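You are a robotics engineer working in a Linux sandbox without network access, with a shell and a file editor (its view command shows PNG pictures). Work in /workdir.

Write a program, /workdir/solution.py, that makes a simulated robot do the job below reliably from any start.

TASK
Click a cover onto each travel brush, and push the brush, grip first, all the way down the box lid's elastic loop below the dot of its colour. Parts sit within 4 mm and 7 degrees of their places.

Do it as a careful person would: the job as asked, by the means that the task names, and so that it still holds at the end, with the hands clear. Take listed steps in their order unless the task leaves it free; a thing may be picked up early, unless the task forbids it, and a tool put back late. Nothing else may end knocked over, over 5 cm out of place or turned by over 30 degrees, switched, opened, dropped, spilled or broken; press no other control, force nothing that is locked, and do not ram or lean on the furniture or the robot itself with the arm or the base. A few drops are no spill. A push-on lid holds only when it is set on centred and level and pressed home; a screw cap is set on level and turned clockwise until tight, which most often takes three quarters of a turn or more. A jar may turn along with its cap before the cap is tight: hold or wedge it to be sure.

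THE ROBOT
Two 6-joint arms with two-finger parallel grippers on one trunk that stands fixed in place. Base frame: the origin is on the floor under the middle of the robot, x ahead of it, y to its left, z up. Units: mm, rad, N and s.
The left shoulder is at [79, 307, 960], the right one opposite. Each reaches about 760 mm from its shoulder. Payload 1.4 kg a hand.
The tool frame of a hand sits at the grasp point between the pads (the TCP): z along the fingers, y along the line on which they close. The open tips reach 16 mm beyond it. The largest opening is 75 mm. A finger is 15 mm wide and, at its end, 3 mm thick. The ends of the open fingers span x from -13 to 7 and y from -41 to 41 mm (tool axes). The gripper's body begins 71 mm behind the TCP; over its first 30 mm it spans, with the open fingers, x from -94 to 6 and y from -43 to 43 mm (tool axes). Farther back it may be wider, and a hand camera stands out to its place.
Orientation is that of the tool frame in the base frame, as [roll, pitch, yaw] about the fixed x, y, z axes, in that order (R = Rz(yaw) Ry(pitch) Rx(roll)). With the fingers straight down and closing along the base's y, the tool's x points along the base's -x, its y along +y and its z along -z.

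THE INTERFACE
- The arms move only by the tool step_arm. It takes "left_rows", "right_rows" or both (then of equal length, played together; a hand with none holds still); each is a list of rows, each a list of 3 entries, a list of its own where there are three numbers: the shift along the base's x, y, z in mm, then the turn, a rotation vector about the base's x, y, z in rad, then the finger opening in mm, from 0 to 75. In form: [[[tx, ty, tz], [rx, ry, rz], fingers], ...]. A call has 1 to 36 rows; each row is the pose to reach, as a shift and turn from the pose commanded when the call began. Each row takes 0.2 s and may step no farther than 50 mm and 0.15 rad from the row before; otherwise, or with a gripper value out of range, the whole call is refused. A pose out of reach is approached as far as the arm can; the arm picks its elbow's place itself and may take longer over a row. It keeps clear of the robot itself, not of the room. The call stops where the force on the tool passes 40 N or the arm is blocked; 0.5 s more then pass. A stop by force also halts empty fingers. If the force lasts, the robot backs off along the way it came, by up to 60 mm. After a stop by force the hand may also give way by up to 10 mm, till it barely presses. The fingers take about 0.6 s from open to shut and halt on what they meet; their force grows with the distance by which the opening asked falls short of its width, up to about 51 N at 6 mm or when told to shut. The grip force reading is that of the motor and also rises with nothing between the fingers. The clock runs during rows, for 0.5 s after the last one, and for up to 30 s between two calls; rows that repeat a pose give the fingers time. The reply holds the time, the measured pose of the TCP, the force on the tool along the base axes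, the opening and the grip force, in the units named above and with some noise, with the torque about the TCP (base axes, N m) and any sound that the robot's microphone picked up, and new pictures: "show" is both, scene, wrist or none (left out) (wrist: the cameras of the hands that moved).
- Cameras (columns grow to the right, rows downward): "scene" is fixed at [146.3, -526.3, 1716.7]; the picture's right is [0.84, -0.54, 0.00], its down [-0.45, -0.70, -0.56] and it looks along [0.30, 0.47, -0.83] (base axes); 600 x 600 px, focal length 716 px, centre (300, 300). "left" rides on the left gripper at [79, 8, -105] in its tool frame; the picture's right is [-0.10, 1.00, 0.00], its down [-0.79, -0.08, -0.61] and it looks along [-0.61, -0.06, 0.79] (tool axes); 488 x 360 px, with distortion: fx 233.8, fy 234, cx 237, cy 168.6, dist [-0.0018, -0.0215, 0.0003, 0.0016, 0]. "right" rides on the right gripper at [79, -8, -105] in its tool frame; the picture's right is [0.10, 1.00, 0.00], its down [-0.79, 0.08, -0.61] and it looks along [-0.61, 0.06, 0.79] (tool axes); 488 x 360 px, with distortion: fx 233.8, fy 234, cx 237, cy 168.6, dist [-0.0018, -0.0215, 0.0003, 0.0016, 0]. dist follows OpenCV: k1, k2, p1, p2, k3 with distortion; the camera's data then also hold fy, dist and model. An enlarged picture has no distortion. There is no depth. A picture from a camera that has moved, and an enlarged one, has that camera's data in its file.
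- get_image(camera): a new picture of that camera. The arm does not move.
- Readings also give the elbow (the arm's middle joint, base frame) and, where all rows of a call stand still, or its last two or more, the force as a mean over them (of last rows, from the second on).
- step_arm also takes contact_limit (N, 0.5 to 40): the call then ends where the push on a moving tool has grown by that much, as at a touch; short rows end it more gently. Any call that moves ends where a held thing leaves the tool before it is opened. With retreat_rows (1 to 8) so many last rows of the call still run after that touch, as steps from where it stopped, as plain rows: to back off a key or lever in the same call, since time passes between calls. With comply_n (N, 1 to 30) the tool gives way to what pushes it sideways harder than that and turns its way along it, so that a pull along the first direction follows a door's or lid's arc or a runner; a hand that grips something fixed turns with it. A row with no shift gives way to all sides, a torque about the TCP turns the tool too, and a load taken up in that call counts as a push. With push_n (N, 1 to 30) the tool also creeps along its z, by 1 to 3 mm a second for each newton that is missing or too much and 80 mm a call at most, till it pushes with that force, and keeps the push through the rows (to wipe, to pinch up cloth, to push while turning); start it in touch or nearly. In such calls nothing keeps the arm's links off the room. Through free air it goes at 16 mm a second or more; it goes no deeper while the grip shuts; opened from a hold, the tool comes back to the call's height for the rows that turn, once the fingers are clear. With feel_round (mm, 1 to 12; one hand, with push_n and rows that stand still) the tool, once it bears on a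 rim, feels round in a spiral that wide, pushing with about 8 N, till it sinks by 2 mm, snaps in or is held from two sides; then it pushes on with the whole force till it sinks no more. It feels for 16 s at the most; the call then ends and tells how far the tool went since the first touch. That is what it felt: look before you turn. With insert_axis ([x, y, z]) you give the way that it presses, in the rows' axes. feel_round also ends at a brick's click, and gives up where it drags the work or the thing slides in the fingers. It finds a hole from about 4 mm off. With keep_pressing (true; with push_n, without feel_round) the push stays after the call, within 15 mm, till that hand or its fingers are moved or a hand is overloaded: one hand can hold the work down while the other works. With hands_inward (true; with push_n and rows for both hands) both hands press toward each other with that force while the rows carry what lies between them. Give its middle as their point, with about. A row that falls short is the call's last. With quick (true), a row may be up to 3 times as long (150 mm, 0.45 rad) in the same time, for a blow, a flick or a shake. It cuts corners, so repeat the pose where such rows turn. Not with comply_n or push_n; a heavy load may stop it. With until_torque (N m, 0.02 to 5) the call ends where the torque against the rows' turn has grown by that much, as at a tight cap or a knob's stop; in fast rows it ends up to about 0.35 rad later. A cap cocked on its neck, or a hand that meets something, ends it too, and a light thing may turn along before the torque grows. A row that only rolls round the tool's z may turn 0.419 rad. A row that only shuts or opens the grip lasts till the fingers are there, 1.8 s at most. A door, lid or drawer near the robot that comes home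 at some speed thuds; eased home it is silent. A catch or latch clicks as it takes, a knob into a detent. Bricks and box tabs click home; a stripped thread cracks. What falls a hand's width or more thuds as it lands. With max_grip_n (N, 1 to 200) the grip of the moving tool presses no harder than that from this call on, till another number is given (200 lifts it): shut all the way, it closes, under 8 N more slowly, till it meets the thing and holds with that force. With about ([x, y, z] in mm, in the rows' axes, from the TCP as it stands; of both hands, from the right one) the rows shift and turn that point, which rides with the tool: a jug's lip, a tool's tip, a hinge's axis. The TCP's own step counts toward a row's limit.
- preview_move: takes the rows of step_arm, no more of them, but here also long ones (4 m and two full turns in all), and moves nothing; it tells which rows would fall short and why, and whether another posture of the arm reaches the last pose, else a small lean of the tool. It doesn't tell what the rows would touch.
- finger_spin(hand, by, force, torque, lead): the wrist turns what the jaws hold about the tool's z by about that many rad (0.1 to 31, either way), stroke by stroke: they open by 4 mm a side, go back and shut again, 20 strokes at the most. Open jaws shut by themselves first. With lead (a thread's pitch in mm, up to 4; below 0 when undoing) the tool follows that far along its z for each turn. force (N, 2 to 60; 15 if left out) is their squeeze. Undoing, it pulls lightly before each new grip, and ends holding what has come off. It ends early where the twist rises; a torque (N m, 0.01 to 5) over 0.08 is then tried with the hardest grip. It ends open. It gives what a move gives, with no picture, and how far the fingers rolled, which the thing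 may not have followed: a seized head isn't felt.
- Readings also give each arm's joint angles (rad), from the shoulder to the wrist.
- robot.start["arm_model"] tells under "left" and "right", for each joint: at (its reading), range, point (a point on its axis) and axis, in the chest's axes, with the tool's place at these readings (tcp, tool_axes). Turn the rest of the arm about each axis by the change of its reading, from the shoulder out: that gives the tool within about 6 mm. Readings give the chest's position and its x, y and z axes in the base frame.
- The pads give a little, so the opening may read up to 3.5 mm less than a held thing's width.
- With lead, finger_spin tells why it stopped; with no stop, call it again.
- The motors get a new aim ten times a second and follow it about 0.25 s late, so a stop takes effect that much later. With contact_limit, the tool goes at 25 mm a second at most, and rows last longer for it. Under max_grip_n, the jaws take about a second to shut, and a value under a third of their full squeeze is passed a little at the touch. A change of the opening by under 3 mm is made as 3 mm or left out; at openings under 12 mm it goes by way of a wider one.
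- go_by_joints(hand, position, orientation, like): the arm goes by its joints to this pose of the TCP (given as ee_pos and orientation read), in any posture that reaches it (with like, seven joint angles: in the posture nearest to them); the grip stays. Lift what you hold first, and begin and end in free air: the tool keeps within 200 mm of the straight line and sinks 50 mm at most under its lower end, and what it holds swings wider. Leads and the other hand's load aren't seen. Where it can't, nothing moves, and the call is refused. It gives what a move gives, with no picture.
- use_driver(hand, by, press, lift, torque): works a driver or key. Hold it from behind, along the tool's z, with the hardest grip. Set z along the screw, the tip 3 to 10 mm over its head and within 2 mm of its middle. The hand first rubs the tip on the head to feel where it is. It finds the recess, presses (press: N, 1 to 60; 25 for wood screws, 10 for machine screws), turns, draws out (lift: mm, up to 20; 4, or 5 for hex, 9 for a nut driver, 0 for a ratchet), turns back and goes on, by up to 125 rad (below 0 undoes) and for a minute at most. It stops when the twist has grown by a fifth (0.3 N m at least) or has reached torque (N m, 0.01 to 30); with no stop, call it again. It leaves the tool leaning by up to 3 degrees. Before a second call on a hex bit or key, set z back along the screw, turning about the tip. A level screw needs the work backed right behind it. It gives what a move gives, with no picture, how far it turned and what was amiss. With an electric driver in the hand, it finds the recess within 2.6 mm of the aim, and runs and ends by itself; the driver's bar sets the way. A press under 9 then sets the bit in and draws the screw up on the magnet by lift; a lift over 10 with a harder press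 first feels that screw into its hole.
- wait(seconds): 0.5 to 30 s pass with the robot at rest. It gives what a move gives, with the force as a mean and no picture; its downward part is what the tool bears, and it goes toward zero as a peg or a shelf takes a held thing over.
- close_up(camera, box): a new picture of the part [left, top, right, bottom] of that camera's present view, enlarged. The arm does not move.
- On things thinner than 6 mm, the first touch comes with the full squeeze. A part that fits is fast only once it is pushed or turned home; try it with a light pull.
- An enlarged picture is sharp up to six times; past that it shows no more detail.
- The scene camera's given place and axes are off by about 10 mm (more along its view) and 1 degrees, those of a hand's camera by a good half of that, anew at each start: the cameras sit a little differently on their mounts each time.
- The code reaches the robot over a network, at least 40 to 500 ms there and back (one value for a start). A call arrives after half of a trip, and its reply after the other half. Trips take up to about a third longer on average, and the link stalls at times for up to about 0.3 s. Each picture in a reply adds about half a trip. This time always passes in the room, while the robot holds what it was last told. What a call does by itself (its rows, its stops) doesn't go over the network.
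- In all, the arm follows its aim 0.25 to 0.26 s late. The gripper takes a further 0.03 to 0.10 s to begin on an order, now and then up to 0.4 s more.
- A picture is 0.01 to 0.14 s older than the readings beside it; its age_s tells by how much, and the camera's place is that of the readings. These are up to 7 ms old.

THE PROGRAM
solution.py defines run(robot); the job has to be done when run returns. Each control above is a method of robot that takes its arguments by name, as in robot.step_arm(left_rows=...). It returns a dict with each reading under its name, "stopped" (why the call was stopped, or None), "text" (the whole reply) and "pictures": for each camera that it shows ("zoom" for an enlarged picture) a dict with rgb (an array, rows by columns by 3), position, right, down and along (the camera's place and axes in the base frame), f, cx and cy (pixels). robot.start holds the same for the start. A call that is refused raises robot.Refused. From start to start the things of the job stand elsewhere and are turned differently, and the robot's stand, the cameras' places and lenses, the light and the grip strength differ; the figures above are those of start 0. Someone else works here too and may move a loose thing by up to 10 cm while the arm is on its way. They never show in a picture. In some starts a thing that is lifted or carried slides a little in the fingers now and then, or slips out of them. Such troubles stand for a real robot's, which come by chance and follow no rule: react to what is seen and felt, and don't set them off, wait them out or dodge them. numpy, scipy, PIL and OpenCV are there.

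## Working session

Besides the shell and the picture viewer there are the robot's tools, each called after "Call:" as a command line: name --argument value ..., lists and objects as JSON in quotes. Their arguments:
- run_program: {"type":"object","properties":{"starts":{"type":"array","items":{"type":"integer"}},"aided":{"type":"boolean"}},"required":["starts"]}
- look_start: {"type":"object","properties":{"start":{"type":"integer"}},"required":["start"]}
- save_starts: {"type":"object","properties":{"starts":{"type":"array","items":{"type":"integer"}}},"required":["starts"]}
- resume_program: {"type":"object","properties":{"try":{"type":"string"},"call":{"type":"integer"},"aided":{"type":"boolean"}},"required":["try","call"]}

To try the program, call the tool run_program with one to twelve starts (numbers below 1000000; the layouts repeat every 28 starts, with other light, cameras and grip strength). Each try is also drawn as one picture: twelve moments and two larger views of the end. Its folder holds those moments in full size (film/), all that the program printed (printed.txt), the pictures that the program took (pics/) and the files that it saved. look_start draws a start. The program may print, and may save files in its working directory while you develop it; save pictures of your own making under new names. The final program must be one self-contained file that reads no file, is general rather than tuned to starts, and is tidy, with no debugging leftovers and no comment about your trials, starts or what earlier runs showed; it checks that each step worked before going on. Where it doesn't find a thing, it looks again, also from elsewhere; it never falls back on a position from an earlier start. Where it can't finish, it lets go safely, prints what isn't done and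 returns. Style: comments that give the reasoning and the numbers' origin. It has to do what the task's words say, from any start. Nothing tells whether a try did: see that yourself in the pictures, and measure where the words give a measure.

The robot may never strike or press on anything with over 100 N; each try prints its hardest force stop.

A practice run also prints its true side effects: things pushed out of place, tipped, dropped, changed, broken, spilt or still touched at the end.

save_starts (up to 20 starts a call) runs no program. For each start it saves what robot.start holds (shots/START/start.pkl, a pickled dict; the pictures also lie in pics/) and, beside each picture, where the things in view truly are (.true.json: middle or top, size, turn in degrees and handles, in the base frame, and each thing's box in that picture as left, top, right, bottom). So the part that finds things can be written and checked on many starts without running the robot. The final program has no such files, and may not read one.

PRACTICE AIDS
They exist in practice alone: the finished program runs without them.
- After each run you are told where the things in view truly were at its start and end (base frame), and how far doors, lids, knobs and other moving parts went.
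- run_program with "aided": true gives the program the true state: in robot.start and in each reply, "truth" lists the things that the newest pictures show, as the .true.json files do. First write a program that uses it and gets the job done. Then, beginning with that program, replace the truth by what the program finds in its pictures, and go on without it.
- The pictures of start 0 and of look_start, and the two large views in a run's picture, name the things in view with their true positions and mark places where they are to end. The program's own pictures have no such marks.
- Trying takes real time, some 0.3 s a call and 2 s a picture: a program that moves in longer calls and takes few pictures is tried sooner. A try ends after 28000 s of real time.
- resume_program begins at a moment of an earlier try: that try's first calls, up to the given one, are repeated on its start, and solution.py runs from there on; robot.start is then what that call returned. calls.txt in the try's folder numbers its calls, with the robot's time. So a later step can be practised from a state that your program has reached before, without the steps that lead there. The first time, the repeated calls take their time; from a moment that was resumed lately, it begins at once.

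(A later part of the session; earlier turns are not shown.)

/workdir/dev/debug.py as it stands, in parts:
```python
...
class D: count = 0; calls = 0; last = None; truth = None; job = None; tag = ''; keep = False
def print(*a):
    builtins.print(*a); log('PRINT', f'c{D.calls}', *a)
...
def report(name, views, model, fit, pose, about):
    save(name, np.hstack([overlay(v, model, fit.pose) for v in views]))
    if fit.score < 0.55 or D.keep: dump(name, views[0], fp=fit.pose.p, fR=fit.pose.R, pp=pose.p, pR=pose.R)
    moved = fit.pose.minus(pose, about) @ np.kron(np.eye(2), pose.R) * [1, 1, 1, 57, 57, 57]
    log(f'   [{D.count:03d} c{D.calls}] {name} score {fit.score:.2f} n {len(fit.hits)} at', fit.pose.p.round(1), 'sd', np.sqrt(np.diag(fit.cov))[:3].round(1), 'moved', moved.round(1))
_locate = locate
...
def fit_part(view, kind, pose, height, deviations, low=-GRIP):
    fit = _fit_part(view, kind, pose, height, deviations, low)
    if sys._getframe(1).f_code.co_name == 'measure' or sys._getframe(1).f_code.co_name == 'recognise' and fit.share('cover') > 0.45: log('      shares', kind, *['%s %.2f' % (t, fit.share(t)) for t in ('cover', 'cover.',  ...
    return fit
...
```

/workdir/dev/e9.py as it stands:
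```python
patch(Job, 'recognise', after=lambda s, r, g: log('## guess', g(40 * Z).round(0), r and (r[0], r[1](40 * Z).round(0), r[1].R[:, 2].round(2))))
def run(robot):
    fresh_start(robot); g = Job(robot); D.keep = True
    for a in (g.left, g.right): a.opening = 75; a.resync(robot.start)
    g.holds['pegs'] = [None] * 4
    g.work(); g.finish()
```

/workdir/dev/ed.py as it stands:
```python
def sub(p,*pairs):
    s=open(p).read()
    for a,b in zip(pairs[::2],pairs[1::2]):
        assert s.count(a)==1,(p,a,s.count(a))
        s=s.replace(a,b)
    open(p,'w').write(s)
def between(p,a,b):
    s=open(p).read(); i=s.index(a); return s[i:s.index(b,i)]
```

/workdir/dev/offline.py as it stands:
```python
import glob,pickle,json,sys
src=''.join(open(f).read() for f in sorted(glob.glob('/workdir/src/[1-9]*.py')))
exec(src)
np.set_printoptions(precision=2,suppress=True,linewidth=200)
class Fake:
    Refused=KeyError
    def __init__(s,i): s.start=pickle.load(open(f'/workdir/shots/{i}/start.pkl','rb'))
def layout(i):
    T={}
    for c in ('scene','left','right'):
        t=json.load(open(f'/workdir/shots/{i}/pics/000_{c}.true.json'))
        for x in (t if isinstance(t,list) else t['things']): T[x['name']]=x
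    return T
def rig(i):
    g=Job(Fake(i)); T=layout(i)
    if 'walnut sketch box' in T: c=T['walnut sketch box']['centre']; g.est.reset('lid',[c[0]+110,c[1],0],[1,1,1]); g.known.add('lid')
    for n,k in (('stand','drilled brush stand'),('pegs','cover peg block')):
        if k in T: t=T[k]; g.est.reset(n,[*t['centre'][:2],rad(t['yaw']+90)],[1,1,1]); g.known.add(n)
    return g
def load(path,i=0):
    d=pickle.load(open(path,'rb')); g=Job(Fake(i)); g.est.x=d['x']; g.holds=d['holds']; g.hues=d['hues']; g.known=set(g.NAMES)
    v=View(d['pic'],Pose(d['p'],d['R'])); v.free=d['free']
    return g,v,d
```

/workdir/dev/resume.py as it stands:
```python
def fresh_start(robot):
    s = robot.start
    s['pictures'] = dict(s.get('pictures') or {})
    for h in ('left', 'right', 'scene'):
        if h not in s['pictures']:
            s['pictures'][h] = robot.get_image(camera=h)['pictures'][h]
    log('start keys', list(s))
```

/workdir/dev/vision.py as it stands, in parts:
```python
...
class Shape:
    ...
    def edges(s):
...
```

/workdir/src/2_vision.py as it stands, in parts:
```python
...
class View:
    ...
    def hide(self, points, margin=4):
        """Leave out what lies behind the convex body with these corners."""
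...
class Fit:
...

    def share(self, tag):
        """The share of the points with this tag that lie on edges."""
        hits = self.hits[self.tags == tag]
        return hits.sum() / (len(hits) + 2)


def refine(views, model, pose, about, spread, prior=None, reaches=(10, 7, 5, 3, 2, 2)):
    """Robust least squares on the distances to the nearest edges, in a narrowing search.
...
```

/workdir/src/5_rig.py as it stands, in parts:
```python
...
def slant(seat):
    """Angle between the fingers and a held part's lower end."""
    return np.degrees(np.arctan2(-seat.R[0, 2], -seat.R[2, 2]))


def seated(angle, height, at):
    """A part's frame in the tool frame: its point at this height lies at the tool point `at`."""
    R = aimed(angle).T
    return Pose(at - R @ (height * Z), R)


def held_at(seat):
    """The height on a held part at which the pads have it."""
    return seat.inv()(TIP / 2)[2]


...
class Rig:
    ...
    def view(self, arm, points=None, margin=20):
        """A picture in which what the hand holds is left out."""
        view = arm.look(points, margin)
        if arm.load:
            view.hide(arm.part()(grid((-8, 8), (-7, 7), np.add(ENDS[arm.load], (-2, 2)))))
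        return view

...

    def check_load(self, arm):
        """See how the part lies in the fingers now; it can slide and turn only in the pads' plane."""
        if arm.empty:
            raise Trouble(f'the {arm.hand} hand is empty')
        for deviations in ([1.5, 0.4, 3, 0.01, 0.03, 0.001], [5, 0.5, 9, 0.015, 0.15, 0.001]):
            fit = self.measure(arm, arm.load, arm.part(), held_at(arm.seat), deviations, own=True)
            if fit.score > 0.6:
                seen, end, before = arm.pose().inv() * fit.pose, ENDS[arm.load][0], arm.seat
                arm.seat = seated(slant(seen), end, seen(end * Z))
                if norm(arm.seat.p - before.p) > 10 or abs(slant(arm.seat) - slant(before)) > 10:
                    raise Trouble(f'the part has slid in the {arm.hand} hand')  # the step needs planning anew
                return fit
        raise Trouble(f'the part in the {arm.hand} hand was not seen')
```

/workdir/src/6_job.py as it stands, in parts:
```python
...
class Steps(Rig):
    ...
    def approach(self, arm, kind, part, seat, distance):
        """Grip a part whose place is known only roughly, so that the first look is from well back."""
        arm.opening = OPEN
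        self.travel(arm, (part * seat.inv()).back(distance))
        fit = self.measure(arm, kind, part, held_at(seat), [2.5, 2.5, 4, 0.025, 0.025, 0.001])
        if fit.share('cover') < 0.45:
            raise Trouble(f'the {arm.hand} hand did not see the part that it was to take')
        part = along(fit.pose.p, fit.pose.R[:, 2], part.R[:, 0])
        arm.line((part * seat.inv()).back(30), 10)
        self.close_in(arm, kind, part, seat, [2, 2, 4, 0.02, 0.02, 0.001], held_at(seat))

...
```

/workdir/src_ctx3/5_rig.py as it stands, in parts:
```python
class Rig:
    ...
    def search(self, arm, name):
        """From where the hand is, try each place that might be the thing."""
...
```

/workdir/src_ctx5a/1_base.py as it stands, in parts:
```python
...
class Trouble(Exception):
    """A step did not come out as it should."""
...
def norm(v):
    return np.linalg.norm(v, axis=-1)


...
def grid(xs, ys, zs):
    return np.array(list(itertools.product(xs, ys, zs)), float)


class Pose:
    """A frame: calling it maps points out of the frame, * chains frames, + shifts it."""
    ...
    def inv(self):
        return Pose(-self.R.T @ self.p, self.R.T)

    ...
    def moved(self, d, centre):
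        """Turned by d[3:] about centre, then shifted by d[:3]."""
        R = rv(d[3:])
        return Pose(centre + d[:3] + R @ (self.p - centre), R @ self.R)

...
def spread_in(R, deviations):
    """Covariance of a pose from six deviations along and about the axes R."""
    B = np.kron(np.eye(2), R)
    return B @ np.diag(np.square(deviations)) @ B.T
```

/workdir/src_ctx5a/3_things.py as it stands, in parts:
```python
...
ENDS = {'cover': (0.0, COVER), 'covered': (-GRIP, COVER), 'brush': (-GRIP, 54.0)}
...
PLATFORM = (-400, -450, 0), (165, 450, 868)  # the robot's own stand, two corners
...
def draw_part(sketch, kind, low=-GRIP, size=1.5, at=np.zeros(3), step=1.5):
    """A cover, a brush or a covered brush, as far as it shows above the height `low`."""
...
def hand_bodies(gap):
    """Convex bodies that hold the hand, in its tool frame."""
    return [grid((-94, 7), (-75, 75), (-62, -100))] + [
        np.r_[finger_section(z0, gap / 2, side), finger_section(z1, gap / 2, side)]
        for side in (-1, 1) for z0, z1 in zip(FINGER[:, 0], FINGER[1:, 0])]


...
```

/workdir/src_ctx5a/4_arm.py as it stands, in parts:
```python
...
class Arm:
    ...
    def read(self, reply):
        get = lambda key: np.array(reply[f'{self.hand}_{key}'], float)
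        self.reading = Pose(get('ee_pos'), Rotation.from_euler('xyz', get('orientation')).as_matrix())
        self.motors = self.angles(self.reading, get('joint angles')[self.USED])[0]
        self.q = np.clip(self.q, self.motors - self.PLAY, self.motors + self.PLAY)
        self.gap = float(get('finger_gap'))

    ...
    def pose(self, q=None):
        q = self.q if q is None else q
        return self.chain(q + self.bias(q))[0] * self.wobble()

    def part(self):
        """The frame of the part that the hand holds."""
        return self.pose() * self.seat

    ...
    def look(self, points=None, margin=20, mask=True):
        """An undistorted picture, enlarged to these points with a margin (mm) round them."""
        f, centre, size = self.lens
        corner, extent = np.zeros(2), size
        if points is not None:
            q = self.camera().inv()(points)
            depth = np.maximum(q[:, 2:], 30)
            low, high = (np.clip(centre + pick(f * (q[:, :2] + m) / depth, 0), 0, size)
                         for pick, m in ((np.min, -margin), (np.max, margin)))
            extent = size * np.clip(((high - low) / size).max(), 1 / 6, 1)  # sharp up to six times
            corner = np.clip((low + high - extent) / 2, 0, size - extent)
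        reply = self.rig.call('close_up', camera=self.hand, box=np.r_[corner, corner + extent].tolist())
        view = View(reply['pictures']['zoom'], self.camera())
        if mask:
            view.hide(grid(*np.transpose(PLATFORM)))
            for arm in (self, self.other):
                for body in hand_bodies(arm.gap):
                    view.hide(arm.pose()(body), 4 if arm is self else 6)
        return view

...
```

View /tmp/m.png

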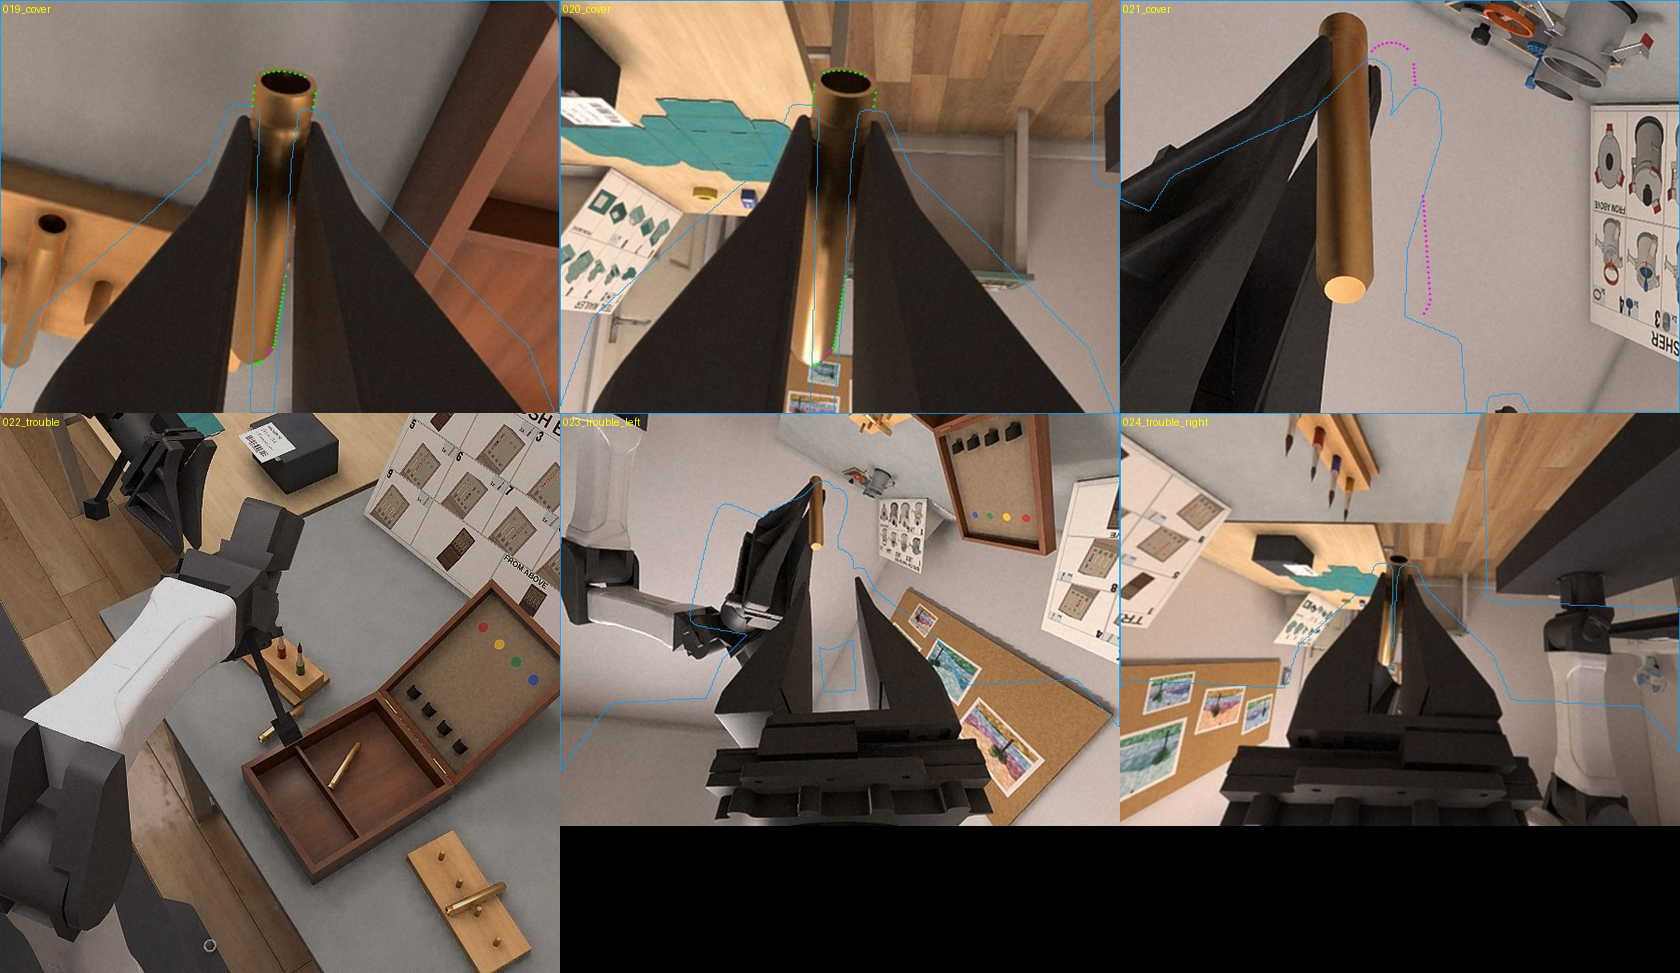

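```bash
cd /workdir; for d in runs/023_start*; do grep -A1 "== approach\|== hand_over" $d/log.txt | head -0; awk '/== hand_over/{n=0; f=1; next} f&&/covered score/{n++; if(n==2){print $0; f=0}}' $d/log.txt | sed 's/.*score/score/' ; done | cut -c1-140
cat > /tmp/t.py <<'EOF'
exec(open('/workdir/dev/offline.py').read())
import re
log=open('/workdir/runs/027_start0/log.txt').read().split('\n')
for i,l in enumerate(log):
    m=re.match(r'\s+\[(\d+) c\d+\] (cover|covered) score',l)
    if m and (log[i+1].strip().startswith('seat') or 'not seen' in log[i+1]):
        g,v,d=load(f'/workdir/runs/027_start0/{m[1]}_{m[2]}.pkl')
        out=[]
        for dz in (0,8,-8):
            P=Pose(d['fp'],d['fR'])*Pose(dz*Z)
            f=refine([v],lambda s:draw_part(s,m[2]),P,20*Z,spread_in(P.R,[1.5,.4,3,.01,.03,.001]))
            e=np.isin(f.tags,['cover.','grip.','seam'])
            out.append('sc %.2f mean %.2f ends %.2f (%d) dz %.1f'%(f.score,f.hits.mean(),f.hits[e].sum()/(e.sum()+2),e.sum(),(Pose(d['fp'],d['fR']).inv()(f.pose.p))[2]))
        print(m[1],m[2],log[i+1].strip()[:22],' | '.join(out))
EOF
python3 /tmp/t.py | awk 'NR%2==0'
```

```text
score 0.79 n 135 at [346.5 -27.5 969.5] sd [0.5 0.8 0.7] moved [ 1.6 -0.2 -1.5  0.4 -0.2 -0. ]
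score 0.85 n 138 at [346.3 -29.5 971.9] sd [0.5 0.8 0.9] moved [ 1.2 -0.7 -2.6  0.5 -0.3 -0. ]
score 0.81 n 136 at [344.9 -30.5 973. ] sd [0.5 0.8 0.6] moved [ 1.2 -0.3 -3.5  0.6 -0.   0. ]
score 0.84 n 139 at [343.4 -27.8 970.5] sd [0.5 0.8 0.8] moved [ 0.9 -0.4 -2.6  0.4 -0.2 -0. ]
score 0.82 n 143 at [324.4 -32.  968.1] sd [0.6 0.9 0.9] moved [ 1.8 -1.9 -5.2  0.3 -0.3 -0. ]
score 0.82 n 142 at [326.1 -33.4 970.3] sd [0.5 0.8 0.9] moved [ 1.1 -2.7 -4.5  0.5 -0.3  0. ]
score 0.82 n 138 at [327.2 -30.9 971.8] sd [0.5 0.8 0.6] moved [ 1.5 -2.8 -4.5  0.4 -0.   0. ]
score 0.85 n 139 at [327.  -30.5 973.4] sd [0.5 0.8 0.9] moved [ 1.3 -3.4 -2.9  0.4 -0.4 -0. ]
score 0.80 n 141 at [328.7 -32.4 972. ] sd [0.6 0.9 1. ] moved [ 1.5 -4.3 -2.8 -0.1 -0.3 -0. ]
score 0.81 n 139 at [329.  -32.  972.2] sd [0.8 1.2 1. ] moved [ 0.5 -4.1 -2.6 -0.1 -0.1  0. ]
score 0.82 n 138 at [326.  -31.6 972.4] sd [0.6 0.8 0.8] moved [ 0.3 -4.5 -3.2 -0.  -0.1 -0. ]
score 0.81 n 140 at [328.6 -33.3 972.7] sd [0.8 1.2 1. ] moved [ 0.8 -4.3 -2.8 -0.3 -0.2  0. ]
score 0.83 n 135 at [325.9 -30.2 970. ] sd [0.7 1.  1.1] moved [-0.  -0.2 -3.8  1.  -0.1 -0. ]
score 0.84 n 138 at [325.3 -32.1 973.2] sd [0.6 1.  0.9] moved [ 0.1  0.  -3.1  1.  -0.  -0. ]
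score 0.85 n 137 at [322.2 -29.7 972.9] sd [0.6 0.9 0.9] moved [ 0.1 -1.3 -3.2  0.9 -0.1  0. ]
score 0.84 n 136 at [327.  -32.5 974.1] sd [0.6 1.  0.9] moved [-0.6 -0.2 -2.5  0.5 -0.  -0. ]
score 0.85 n 140 at [323.8 -29.3 971.9] sd [0.7 0.9 1.1] moved [ 1.5 -4.4 -2.  -0.  -0.3  0. ]
score 0.82 n 142 at [324.1 -30.1 971.6] sd [0.8 1.  1.4] moved [ 0.7 -5.3 -2.8 -0.1 -0.1  0. ]
score 0.85 n 141 at [328.5 -32.7 972. ] sd [0.6 0.8 1. ] moved [ 1.6 -5.4 -2.4  0.1 -0.4 -0. ]
score 0.81 n 141 at [331.  -31.3 972.9] sd [0.8 1.1 1.3] moved [ 0.3 -5.8 -2.  -0.  -0.  -0. ]
score 0.83 n 134 at [323.5 -31.1 974.1] sd [0.8 1.1 1.3] moved [ 0.5 -2.8 -1.5 -0.6 -0.1  0. ]
score 0.84 n 137 at [325.9 -31.2 973.1] sd [0.7 1.  1.1] moved [ 0.9 -3.3 -2.3 -0.4 -0.2  0. ]
score 0.86 n 137 at [328. -31. 974.] sd [0.6 0.8 0.8] moved [ 1.1 -3.5 -1.6 -0.2 -0.2 -0. ]
score 0.85 n 137 at [326.9 -29.7 973.5] sd [0.6 0.9 0.9] moved [ 0.6 -3.4 -0.8 -0.4 -0.1 -0. ]
020 cover seat right h 16.2 [0.  sc 0.59 mean 0.88 ends 0.79 (14) dz -0.0 | sc 0.42 mean 0.64 ends 0.26 (11) dz 8.8 | sc 0.38 mean 0.54 ends 0.34 (15) dz -8.3
029 cover PRINT c65 Trouble: the sc 0.56 mean 0.92 ends 0.83 (14) dz -0.0 | sc 0.29 mean 0.48 ends 0.08 (10) dz 9.0 | sc 0.30 mean 0.46 ends 0.12 (15) dz -7.4
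037 cover PRINT c80 Trouble: the sc 0.57 mean 0.93 ends 0.81 (14) dz -0.0 | sc 0.43 mean 0.72 ends 0.45 (14) dz 5.9 | sc 0.41 mean 0.63 ends 0.42 (14) dz -5.5
045 cover PRINT c95 Trouble: the sc 0.56 mean 0.91 ends 0.82 (14) dz 0.0 | sc 0.31 mean 0.53 ends 0.04 (10) dz 8.6 | sc 0.30 mean 0.46 ends 0.14 (15) dz -7.4
052 cover seat right h 16.5 [ 0. sc 0.60 mean 0.91 ends 0.80 (15) dz -0.0 | sc 0.34 mean 0.53 ends 0.00 (13) dz 7.8 | sc 0.38 mean 0.55 ends 0.19 (15) dz -7.0
059 cover seat left h 56.6 [ 1.2 sc 0.76 mean 0.96 ends 0.89 (19) dz 0.2 | sc 0.67 mean 0.87 ends 0.54 (18) dz 8.0 | sc 0.58 mean 0.71 ends 0.11 (19) dz -7.1
062 cover seat left h 56.3 [ 1.8 sc 0.78 mean 0.99 ends 0.87 (18) dz 0.2 | sc 0.66 mean 0.86 ends 0.42 (18) dz 7.3 | sc 0.67 mean 0.82 ends 0.13 (19) dz -9.1
065 covered seat left h 56.0 [ 2.3 sc 0.85 mean 0.97 ends 0.89 (27) dz 0.1 | sc 0.74 mean 0.85 ends 0.38 (28) dz 4.4 | sc 0.72 mean 0.81 ends 0.11 (27) dz -5.9
070 covered seat right h 15.1 [0.  sc 0.75 mean 0.93 ends 0.87 (22) dz -0.0 | sc 0.51 mean 0.65 ends 0.18 (17) dz 7.4 | sc 0.54 mean 0.65 ends 0.22 (23) dz -7.6
073 covered seat right h 14.5 [0.  sc 0.71 mean 0.87 ends 0.58 (21) dz -0.1 | sc 0.55 mean 0.69 ends 0.37 (18) dz 6.3 | sc 0.54 mean 0.65 ends 0.45 (24) dz -7.5
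086 cover seat right h 13.6 [ 0. sc 0.64 mean 0.93 ends 0.88 (15) dz -0.1 | sc 0.46 mean 0.67 ends 0.35 (12) dz 8.5 | sc 0.34 mean 0.48 ends 0.06 (15) dz -7.5
094 cover seat right h 13.4 [ 0. sc 0.63 mean 0.94 ends 0.86 (14) dz 0.0 | sc 0.46 mean 0.68 ends 0.31 (12) dz 8.4 | sc 0.34 mean 0.48 ends 0.05 (15) dz -7.7
102 cover seat right h 13.4 [ 0. sc 0.62 mean 0.91 ends 0.79 (14) dz 0.1 | sc 0.46 mean 0.67 ends 0.31 (12) dz 8.4 | sc 0.34 mean 0.47 ends 0.06 (15) dz -8.2
110 cover seat right h 13.3 [ 0. sc 0.63 mean 0.92 ends 0.82 (15) dz 0.0 | sc 0.47 mean 0.69 ends 0.36 (12) dz 8.4 | sc 0.37 mean 0.52 ends 0.10 (15) dz -6.9
118 cover seat right h 13.3 [ 0. sc 0.63 mean 0.93 ends 0.84 (15) dz 0.0 | sc 0.45 mean 0.65 ends 0.29 (13) dz 8.1 | sc 0.35 mean 0.49 ends 0.06 (15) dz -8.0
126 cover seat right h 13.3 [ 0. sc 0.63 mean 0.92 ends 0.83 (15) dz 0.0 | sc 0.45 mean 0.66 ends 0.27 (12) dz 8.1 | sc 0.33 mean 0.46 ends 0.03 (15) dz -8.2
136 cover seat right h 14.6 [ 0. sc 0.62 mean 0.92 ends 0.78 (14) dz -0.1 | sc 0.43 mean 0.64 ends 0.14 (12) dz 8.5 | sc 0.38 mean 0.54 ends 0.15 (15) dz -8.4
142 cover seat left h 57.4 [-0.4 sc 0.77 mean 0.97 ends 0.90 (19) dz -0.0 | sc 0.60 mean 0.77 ends 0.23 (19) dz 6.7 | sc 0.58 mean 0.70 ends 0.18 (20) dz -9.3
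145 cover seat left h 57.3 [-0.3 sc 0.79 mean 1.00 ends 0.90 (19) dz 0.1 | sc 0.62 mean 0.80 ends 0.26 (19) dz 7.0 | sc 0.67 mean 0.81 ends 0.15 (20) dz -9.5
148 covered seat left h 57.4 [-0.5 sc 0.86 mean 0.97 ends 0.93 (29) dz -0.0 | sc 0.65 mean 0.75 ends 0.07 (29) dz 5.5 | sc 0.72 mean 0.81 ends 0.16 (29) dz -6.5
153 covered seat right h 14.2 [-0. sc 0.76 mean 0.94 ends 0.88 (21) dz -0.0 | sc 0.51 mean 0.65 ends 0.17 (18) dz 7.4 | sc 0.51 mean 0.61 ends 0.20 (24) dz -8.6
156 covered seat right h 13.8 [-0. sc 0.70 mean 0.86 ends 0.65 (21) dz -0.0 | sc 0.48 mean 0.60 ends 0.19 (18) dz 6.8 | sc 0.44 mean 0.52 ends 0.09 (24) dz -8.2
170 cover PRINT c410 Trouble: th sc 0.53 mean 0.89 ends 0.83 (14) dz 0.0 | sc 0.31 mean 0.53 ends 0.28 (10) dz 7.5 | sc 0.26 mean 0.40 ends 0.04 (15) dz -7.0
178 cover PRINT c425 Trouble: th sc 0.55 mean 0.90 ends 0.78 (14) dz -0.0 | sc 0.45 mean 0.77 ends 0.40 (10) dz 6.4 | sc 0.33 mean 0.50 ends 0.37 (14) dz -9.8
192 cover PRINT c448 Trouble: th sc 0.52 mean 0.83 ends 0.63 (14) dz -0.2 | sc 0.38 mean 0.62 ends 0.40 (10) dz 7.6 | sc 0.27 mean 0.42 ends 0.10 (14) dz -7.2
206 cover PRINT c470 Trouble: th sc 0.53 mean 0.85 ends 0.66 (14) dz -0.1 | sc 0.38 mean 0.62 ends 0.38 (10) dz 7.4 | sc 0.27 mean 0.41 ends 0.09 (15) dz -7.4
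220 cover PRINT c492 Trouble: th sc 0.53 mean 0.85 ends 0.66 (14) dz 0.0 | sc 0.36 mean 0.60 ends 0.35 (10) dz 7.3 | sc 0.27 mean 0.42 ends 0.09 (14) dz -7.3
```

```bash
cd /workdir; cat > /tmp/p.py <<'EOF'
exec(open('/workdir/dev/ed.py').read())
p='/workdir/src/5_rig.py'
sub(p, between(p,'    def check_load(','\n\n\n') if '\n\n\n' in open(p).read().split('    def check_load(')[1] else open(p).read()[open(p).read().index('    def check_load('):], '''    def check_load(self, arm):
        """See how the part lies in the fingers now; it can slide and turn only in the pads' plane.
        Its sides match even after a long slide, so it is the ends that call for a wider search."""
        if arm.empty:
            raise Trouble(f'the {arm.hand} hand is empty')
        measure = lambda *deviations: self.measure(arm, arm.load, arm.part(), held_at(arm.seat), deviations, own=True)
        ends = lambda fit: fit.share('cover.', 'grip.', 'seam')
        fit = measure(1.5, 0.4, 3, 0.01, 0.03, 0.001)
        if ends(fit) < 0.6:
            wider = measure(5, 0.5, 9, 0.015, 0.15, 0.001)
            fit = wider if wider.score > fit.score + 0.06 else fit
        if fit.hits.sum() < 0.6 * len(fit.hits) + 3:
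            raise Trouble(f'the part in the {arm.hand} hand was not seen')
        seen, end, before = arm.pose().inv() * fit.pose, ENDS[arm.load][0], arm.seat
        arm.seat = seated(slant(seen), end, seen(end * Z))
        if norm(arm.seat.p - before.p) > 10 or abs(slant(arm.seat) - slant(before)) > 10:
            raise Trouble(f'the part has slid in the {arm.hand} hand')  # the step needs planning anew
        return fit

''')
sub('/workdir/src/2_vision.py', '''    def share(self, tag):
        """The share of the points with this tag that lie on edges."""
        hits = self.hits[self.tags == tag]''', '''    def share(self, *tags):
        """The share of the points with these tags that lie on edges."""
        hits = self.hits[np.isin(self.tags, tags)]''')
sub('/workdir/src/4_arm.py', '''            view.hide(grid(*np.transpose(PLATFORM)))
            for arm in (self, self.other):
                for body in hand_bodies(arm.gap):
                    view.hide(arm.pose()(body), 4 if arm is self else 6)
''', '''            for body in [grid(*zip(*PLATFORM)), *map(self.pose(), hand_bodies(self.gap))]:
                view.hide(body)
''')
p='/workdir/src/6_job.py'
sub(p, '''        fit = self.measure(arm, kind, part, held_at(seat), [2.5, 2.5, 4, 0.025, 0.025, 0.001])
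        if fit.share('cover') < 0.45:
            raise Trouble(f'the {arm.hand} hand did not see the part that it was to take')
''', '''        for mm, lean in ((2.5, 0.025), (8, 0.05)):
            fit = self.measure(arm, kind, part, held_at(seat), [mm, mm, mm + 1.5, lean, lean, 0.001])
            if fit.share('cover') > 0.5:
                break
        else:
            raise Trouble(f'the {arm.hand} hand did not see the part that it was to take')
''')
sub('/workdir/dev/debug.py', "log('      shares', kind, *['%s %.2f' % (t, fit.share(t)) for t in ('cover', 'cover.', 'grip')], 'sum %.0f' % fit.hits.sum()) if D.keep else 0; ", "",
 "'moved', moved.round(1))", "'moved', moved.round(1), *['%s %.2f' % (t[0], fit.share(*t)) for t in (('cover',), ('grip',), ('ends', 'cover.', 'grip.', 'seam')) if 'cover' in name])")
EOF
python3 /tmp/p.py; tail -25 src/5_rig.py; cat dev/res.py; dev/build.sh
```

```text
        view = arm.look(ends, margin) if own else self.view(arm, ends, margin)
        return fit_part(view, kind, pose, height, deviations, low)

    def check_load(self, arm):
        """See how the part lies in the fingers now; it can slide and turn only in the pads' plane.
        Its sides match even after a long slide, so it is the ends that call for a wider search."""
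        if arm.empty:
            raise Trouble(f'the {arm.hand} hand is empty')
        measure = lambda *deviations: self.measure(arm, arm.load, arm.part(), held_at(arm.seat), deviations, own=True)
        ends = lambda fit: fit.share('cover.', 'grip.', 'seam')
        fit = measure(1.5, 0.4, 3, 0.01, 0.03, 0.001)
        if ends(fit) < 0.6:
            wider = measure(5, 0.5, 9, 0.015, 0.15, 0.001)
            fit = wider if wider.score > fit.score + 0.06 else fit
        if fit.hits.sum() < 0.6 * len(fit.hits) + 3:
            raise Trouble(f'the part in the {arm.hand} hand was not seen')
        seen, end, before = arm.pose().inv() * fit.pose, ENDS[arm.load][0], arm.seat
        arm.seat = seated(slant(seen), end, seen(end * Z))
        if norm(arm.seat.p - before.p) > 10 or abs(slant(arm.seat) - slant(before)) > 10:
            raise Trouble(f'the part has slid in the {arm.hand} hand')  # the step needs planning anew
        return fit




import sys,glob,re
for d in sorted(glob.glob(f'/workdir/runs/{sys.argv[1]}*')):
    print(d.split('/')[-1]); step=''
    for l in open(d+'/log.txt'):
        if l.startswith('=='): step=' '.join(l.split()[1:3])
        if any(w in l for w in ('PRINT','STOP','Error')) or ('TEXT' in l and 'heard: snap' not in l): print('  ',step,'|',l.strip()[:170])
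        m=re.search(r'\[(\d+) c\d+\] (\S+) score (\S+).*moved \[(.*)\]',l)
        if m and len(sys.argv)>2 and m[2]!='fingers' and 'find' not in step:
            v=[abs(float(x)) for x in m[4].split()]; big=m[2] in ('stand','pegs','lid')
            if float(m[3])<0.6 or max(v[:3])>(14 if big else 7 if 'hand' in step else 3.5) or max(v[3:])>4: print('  ',step,'|',m[1],m[2],m[3],m[4])
```

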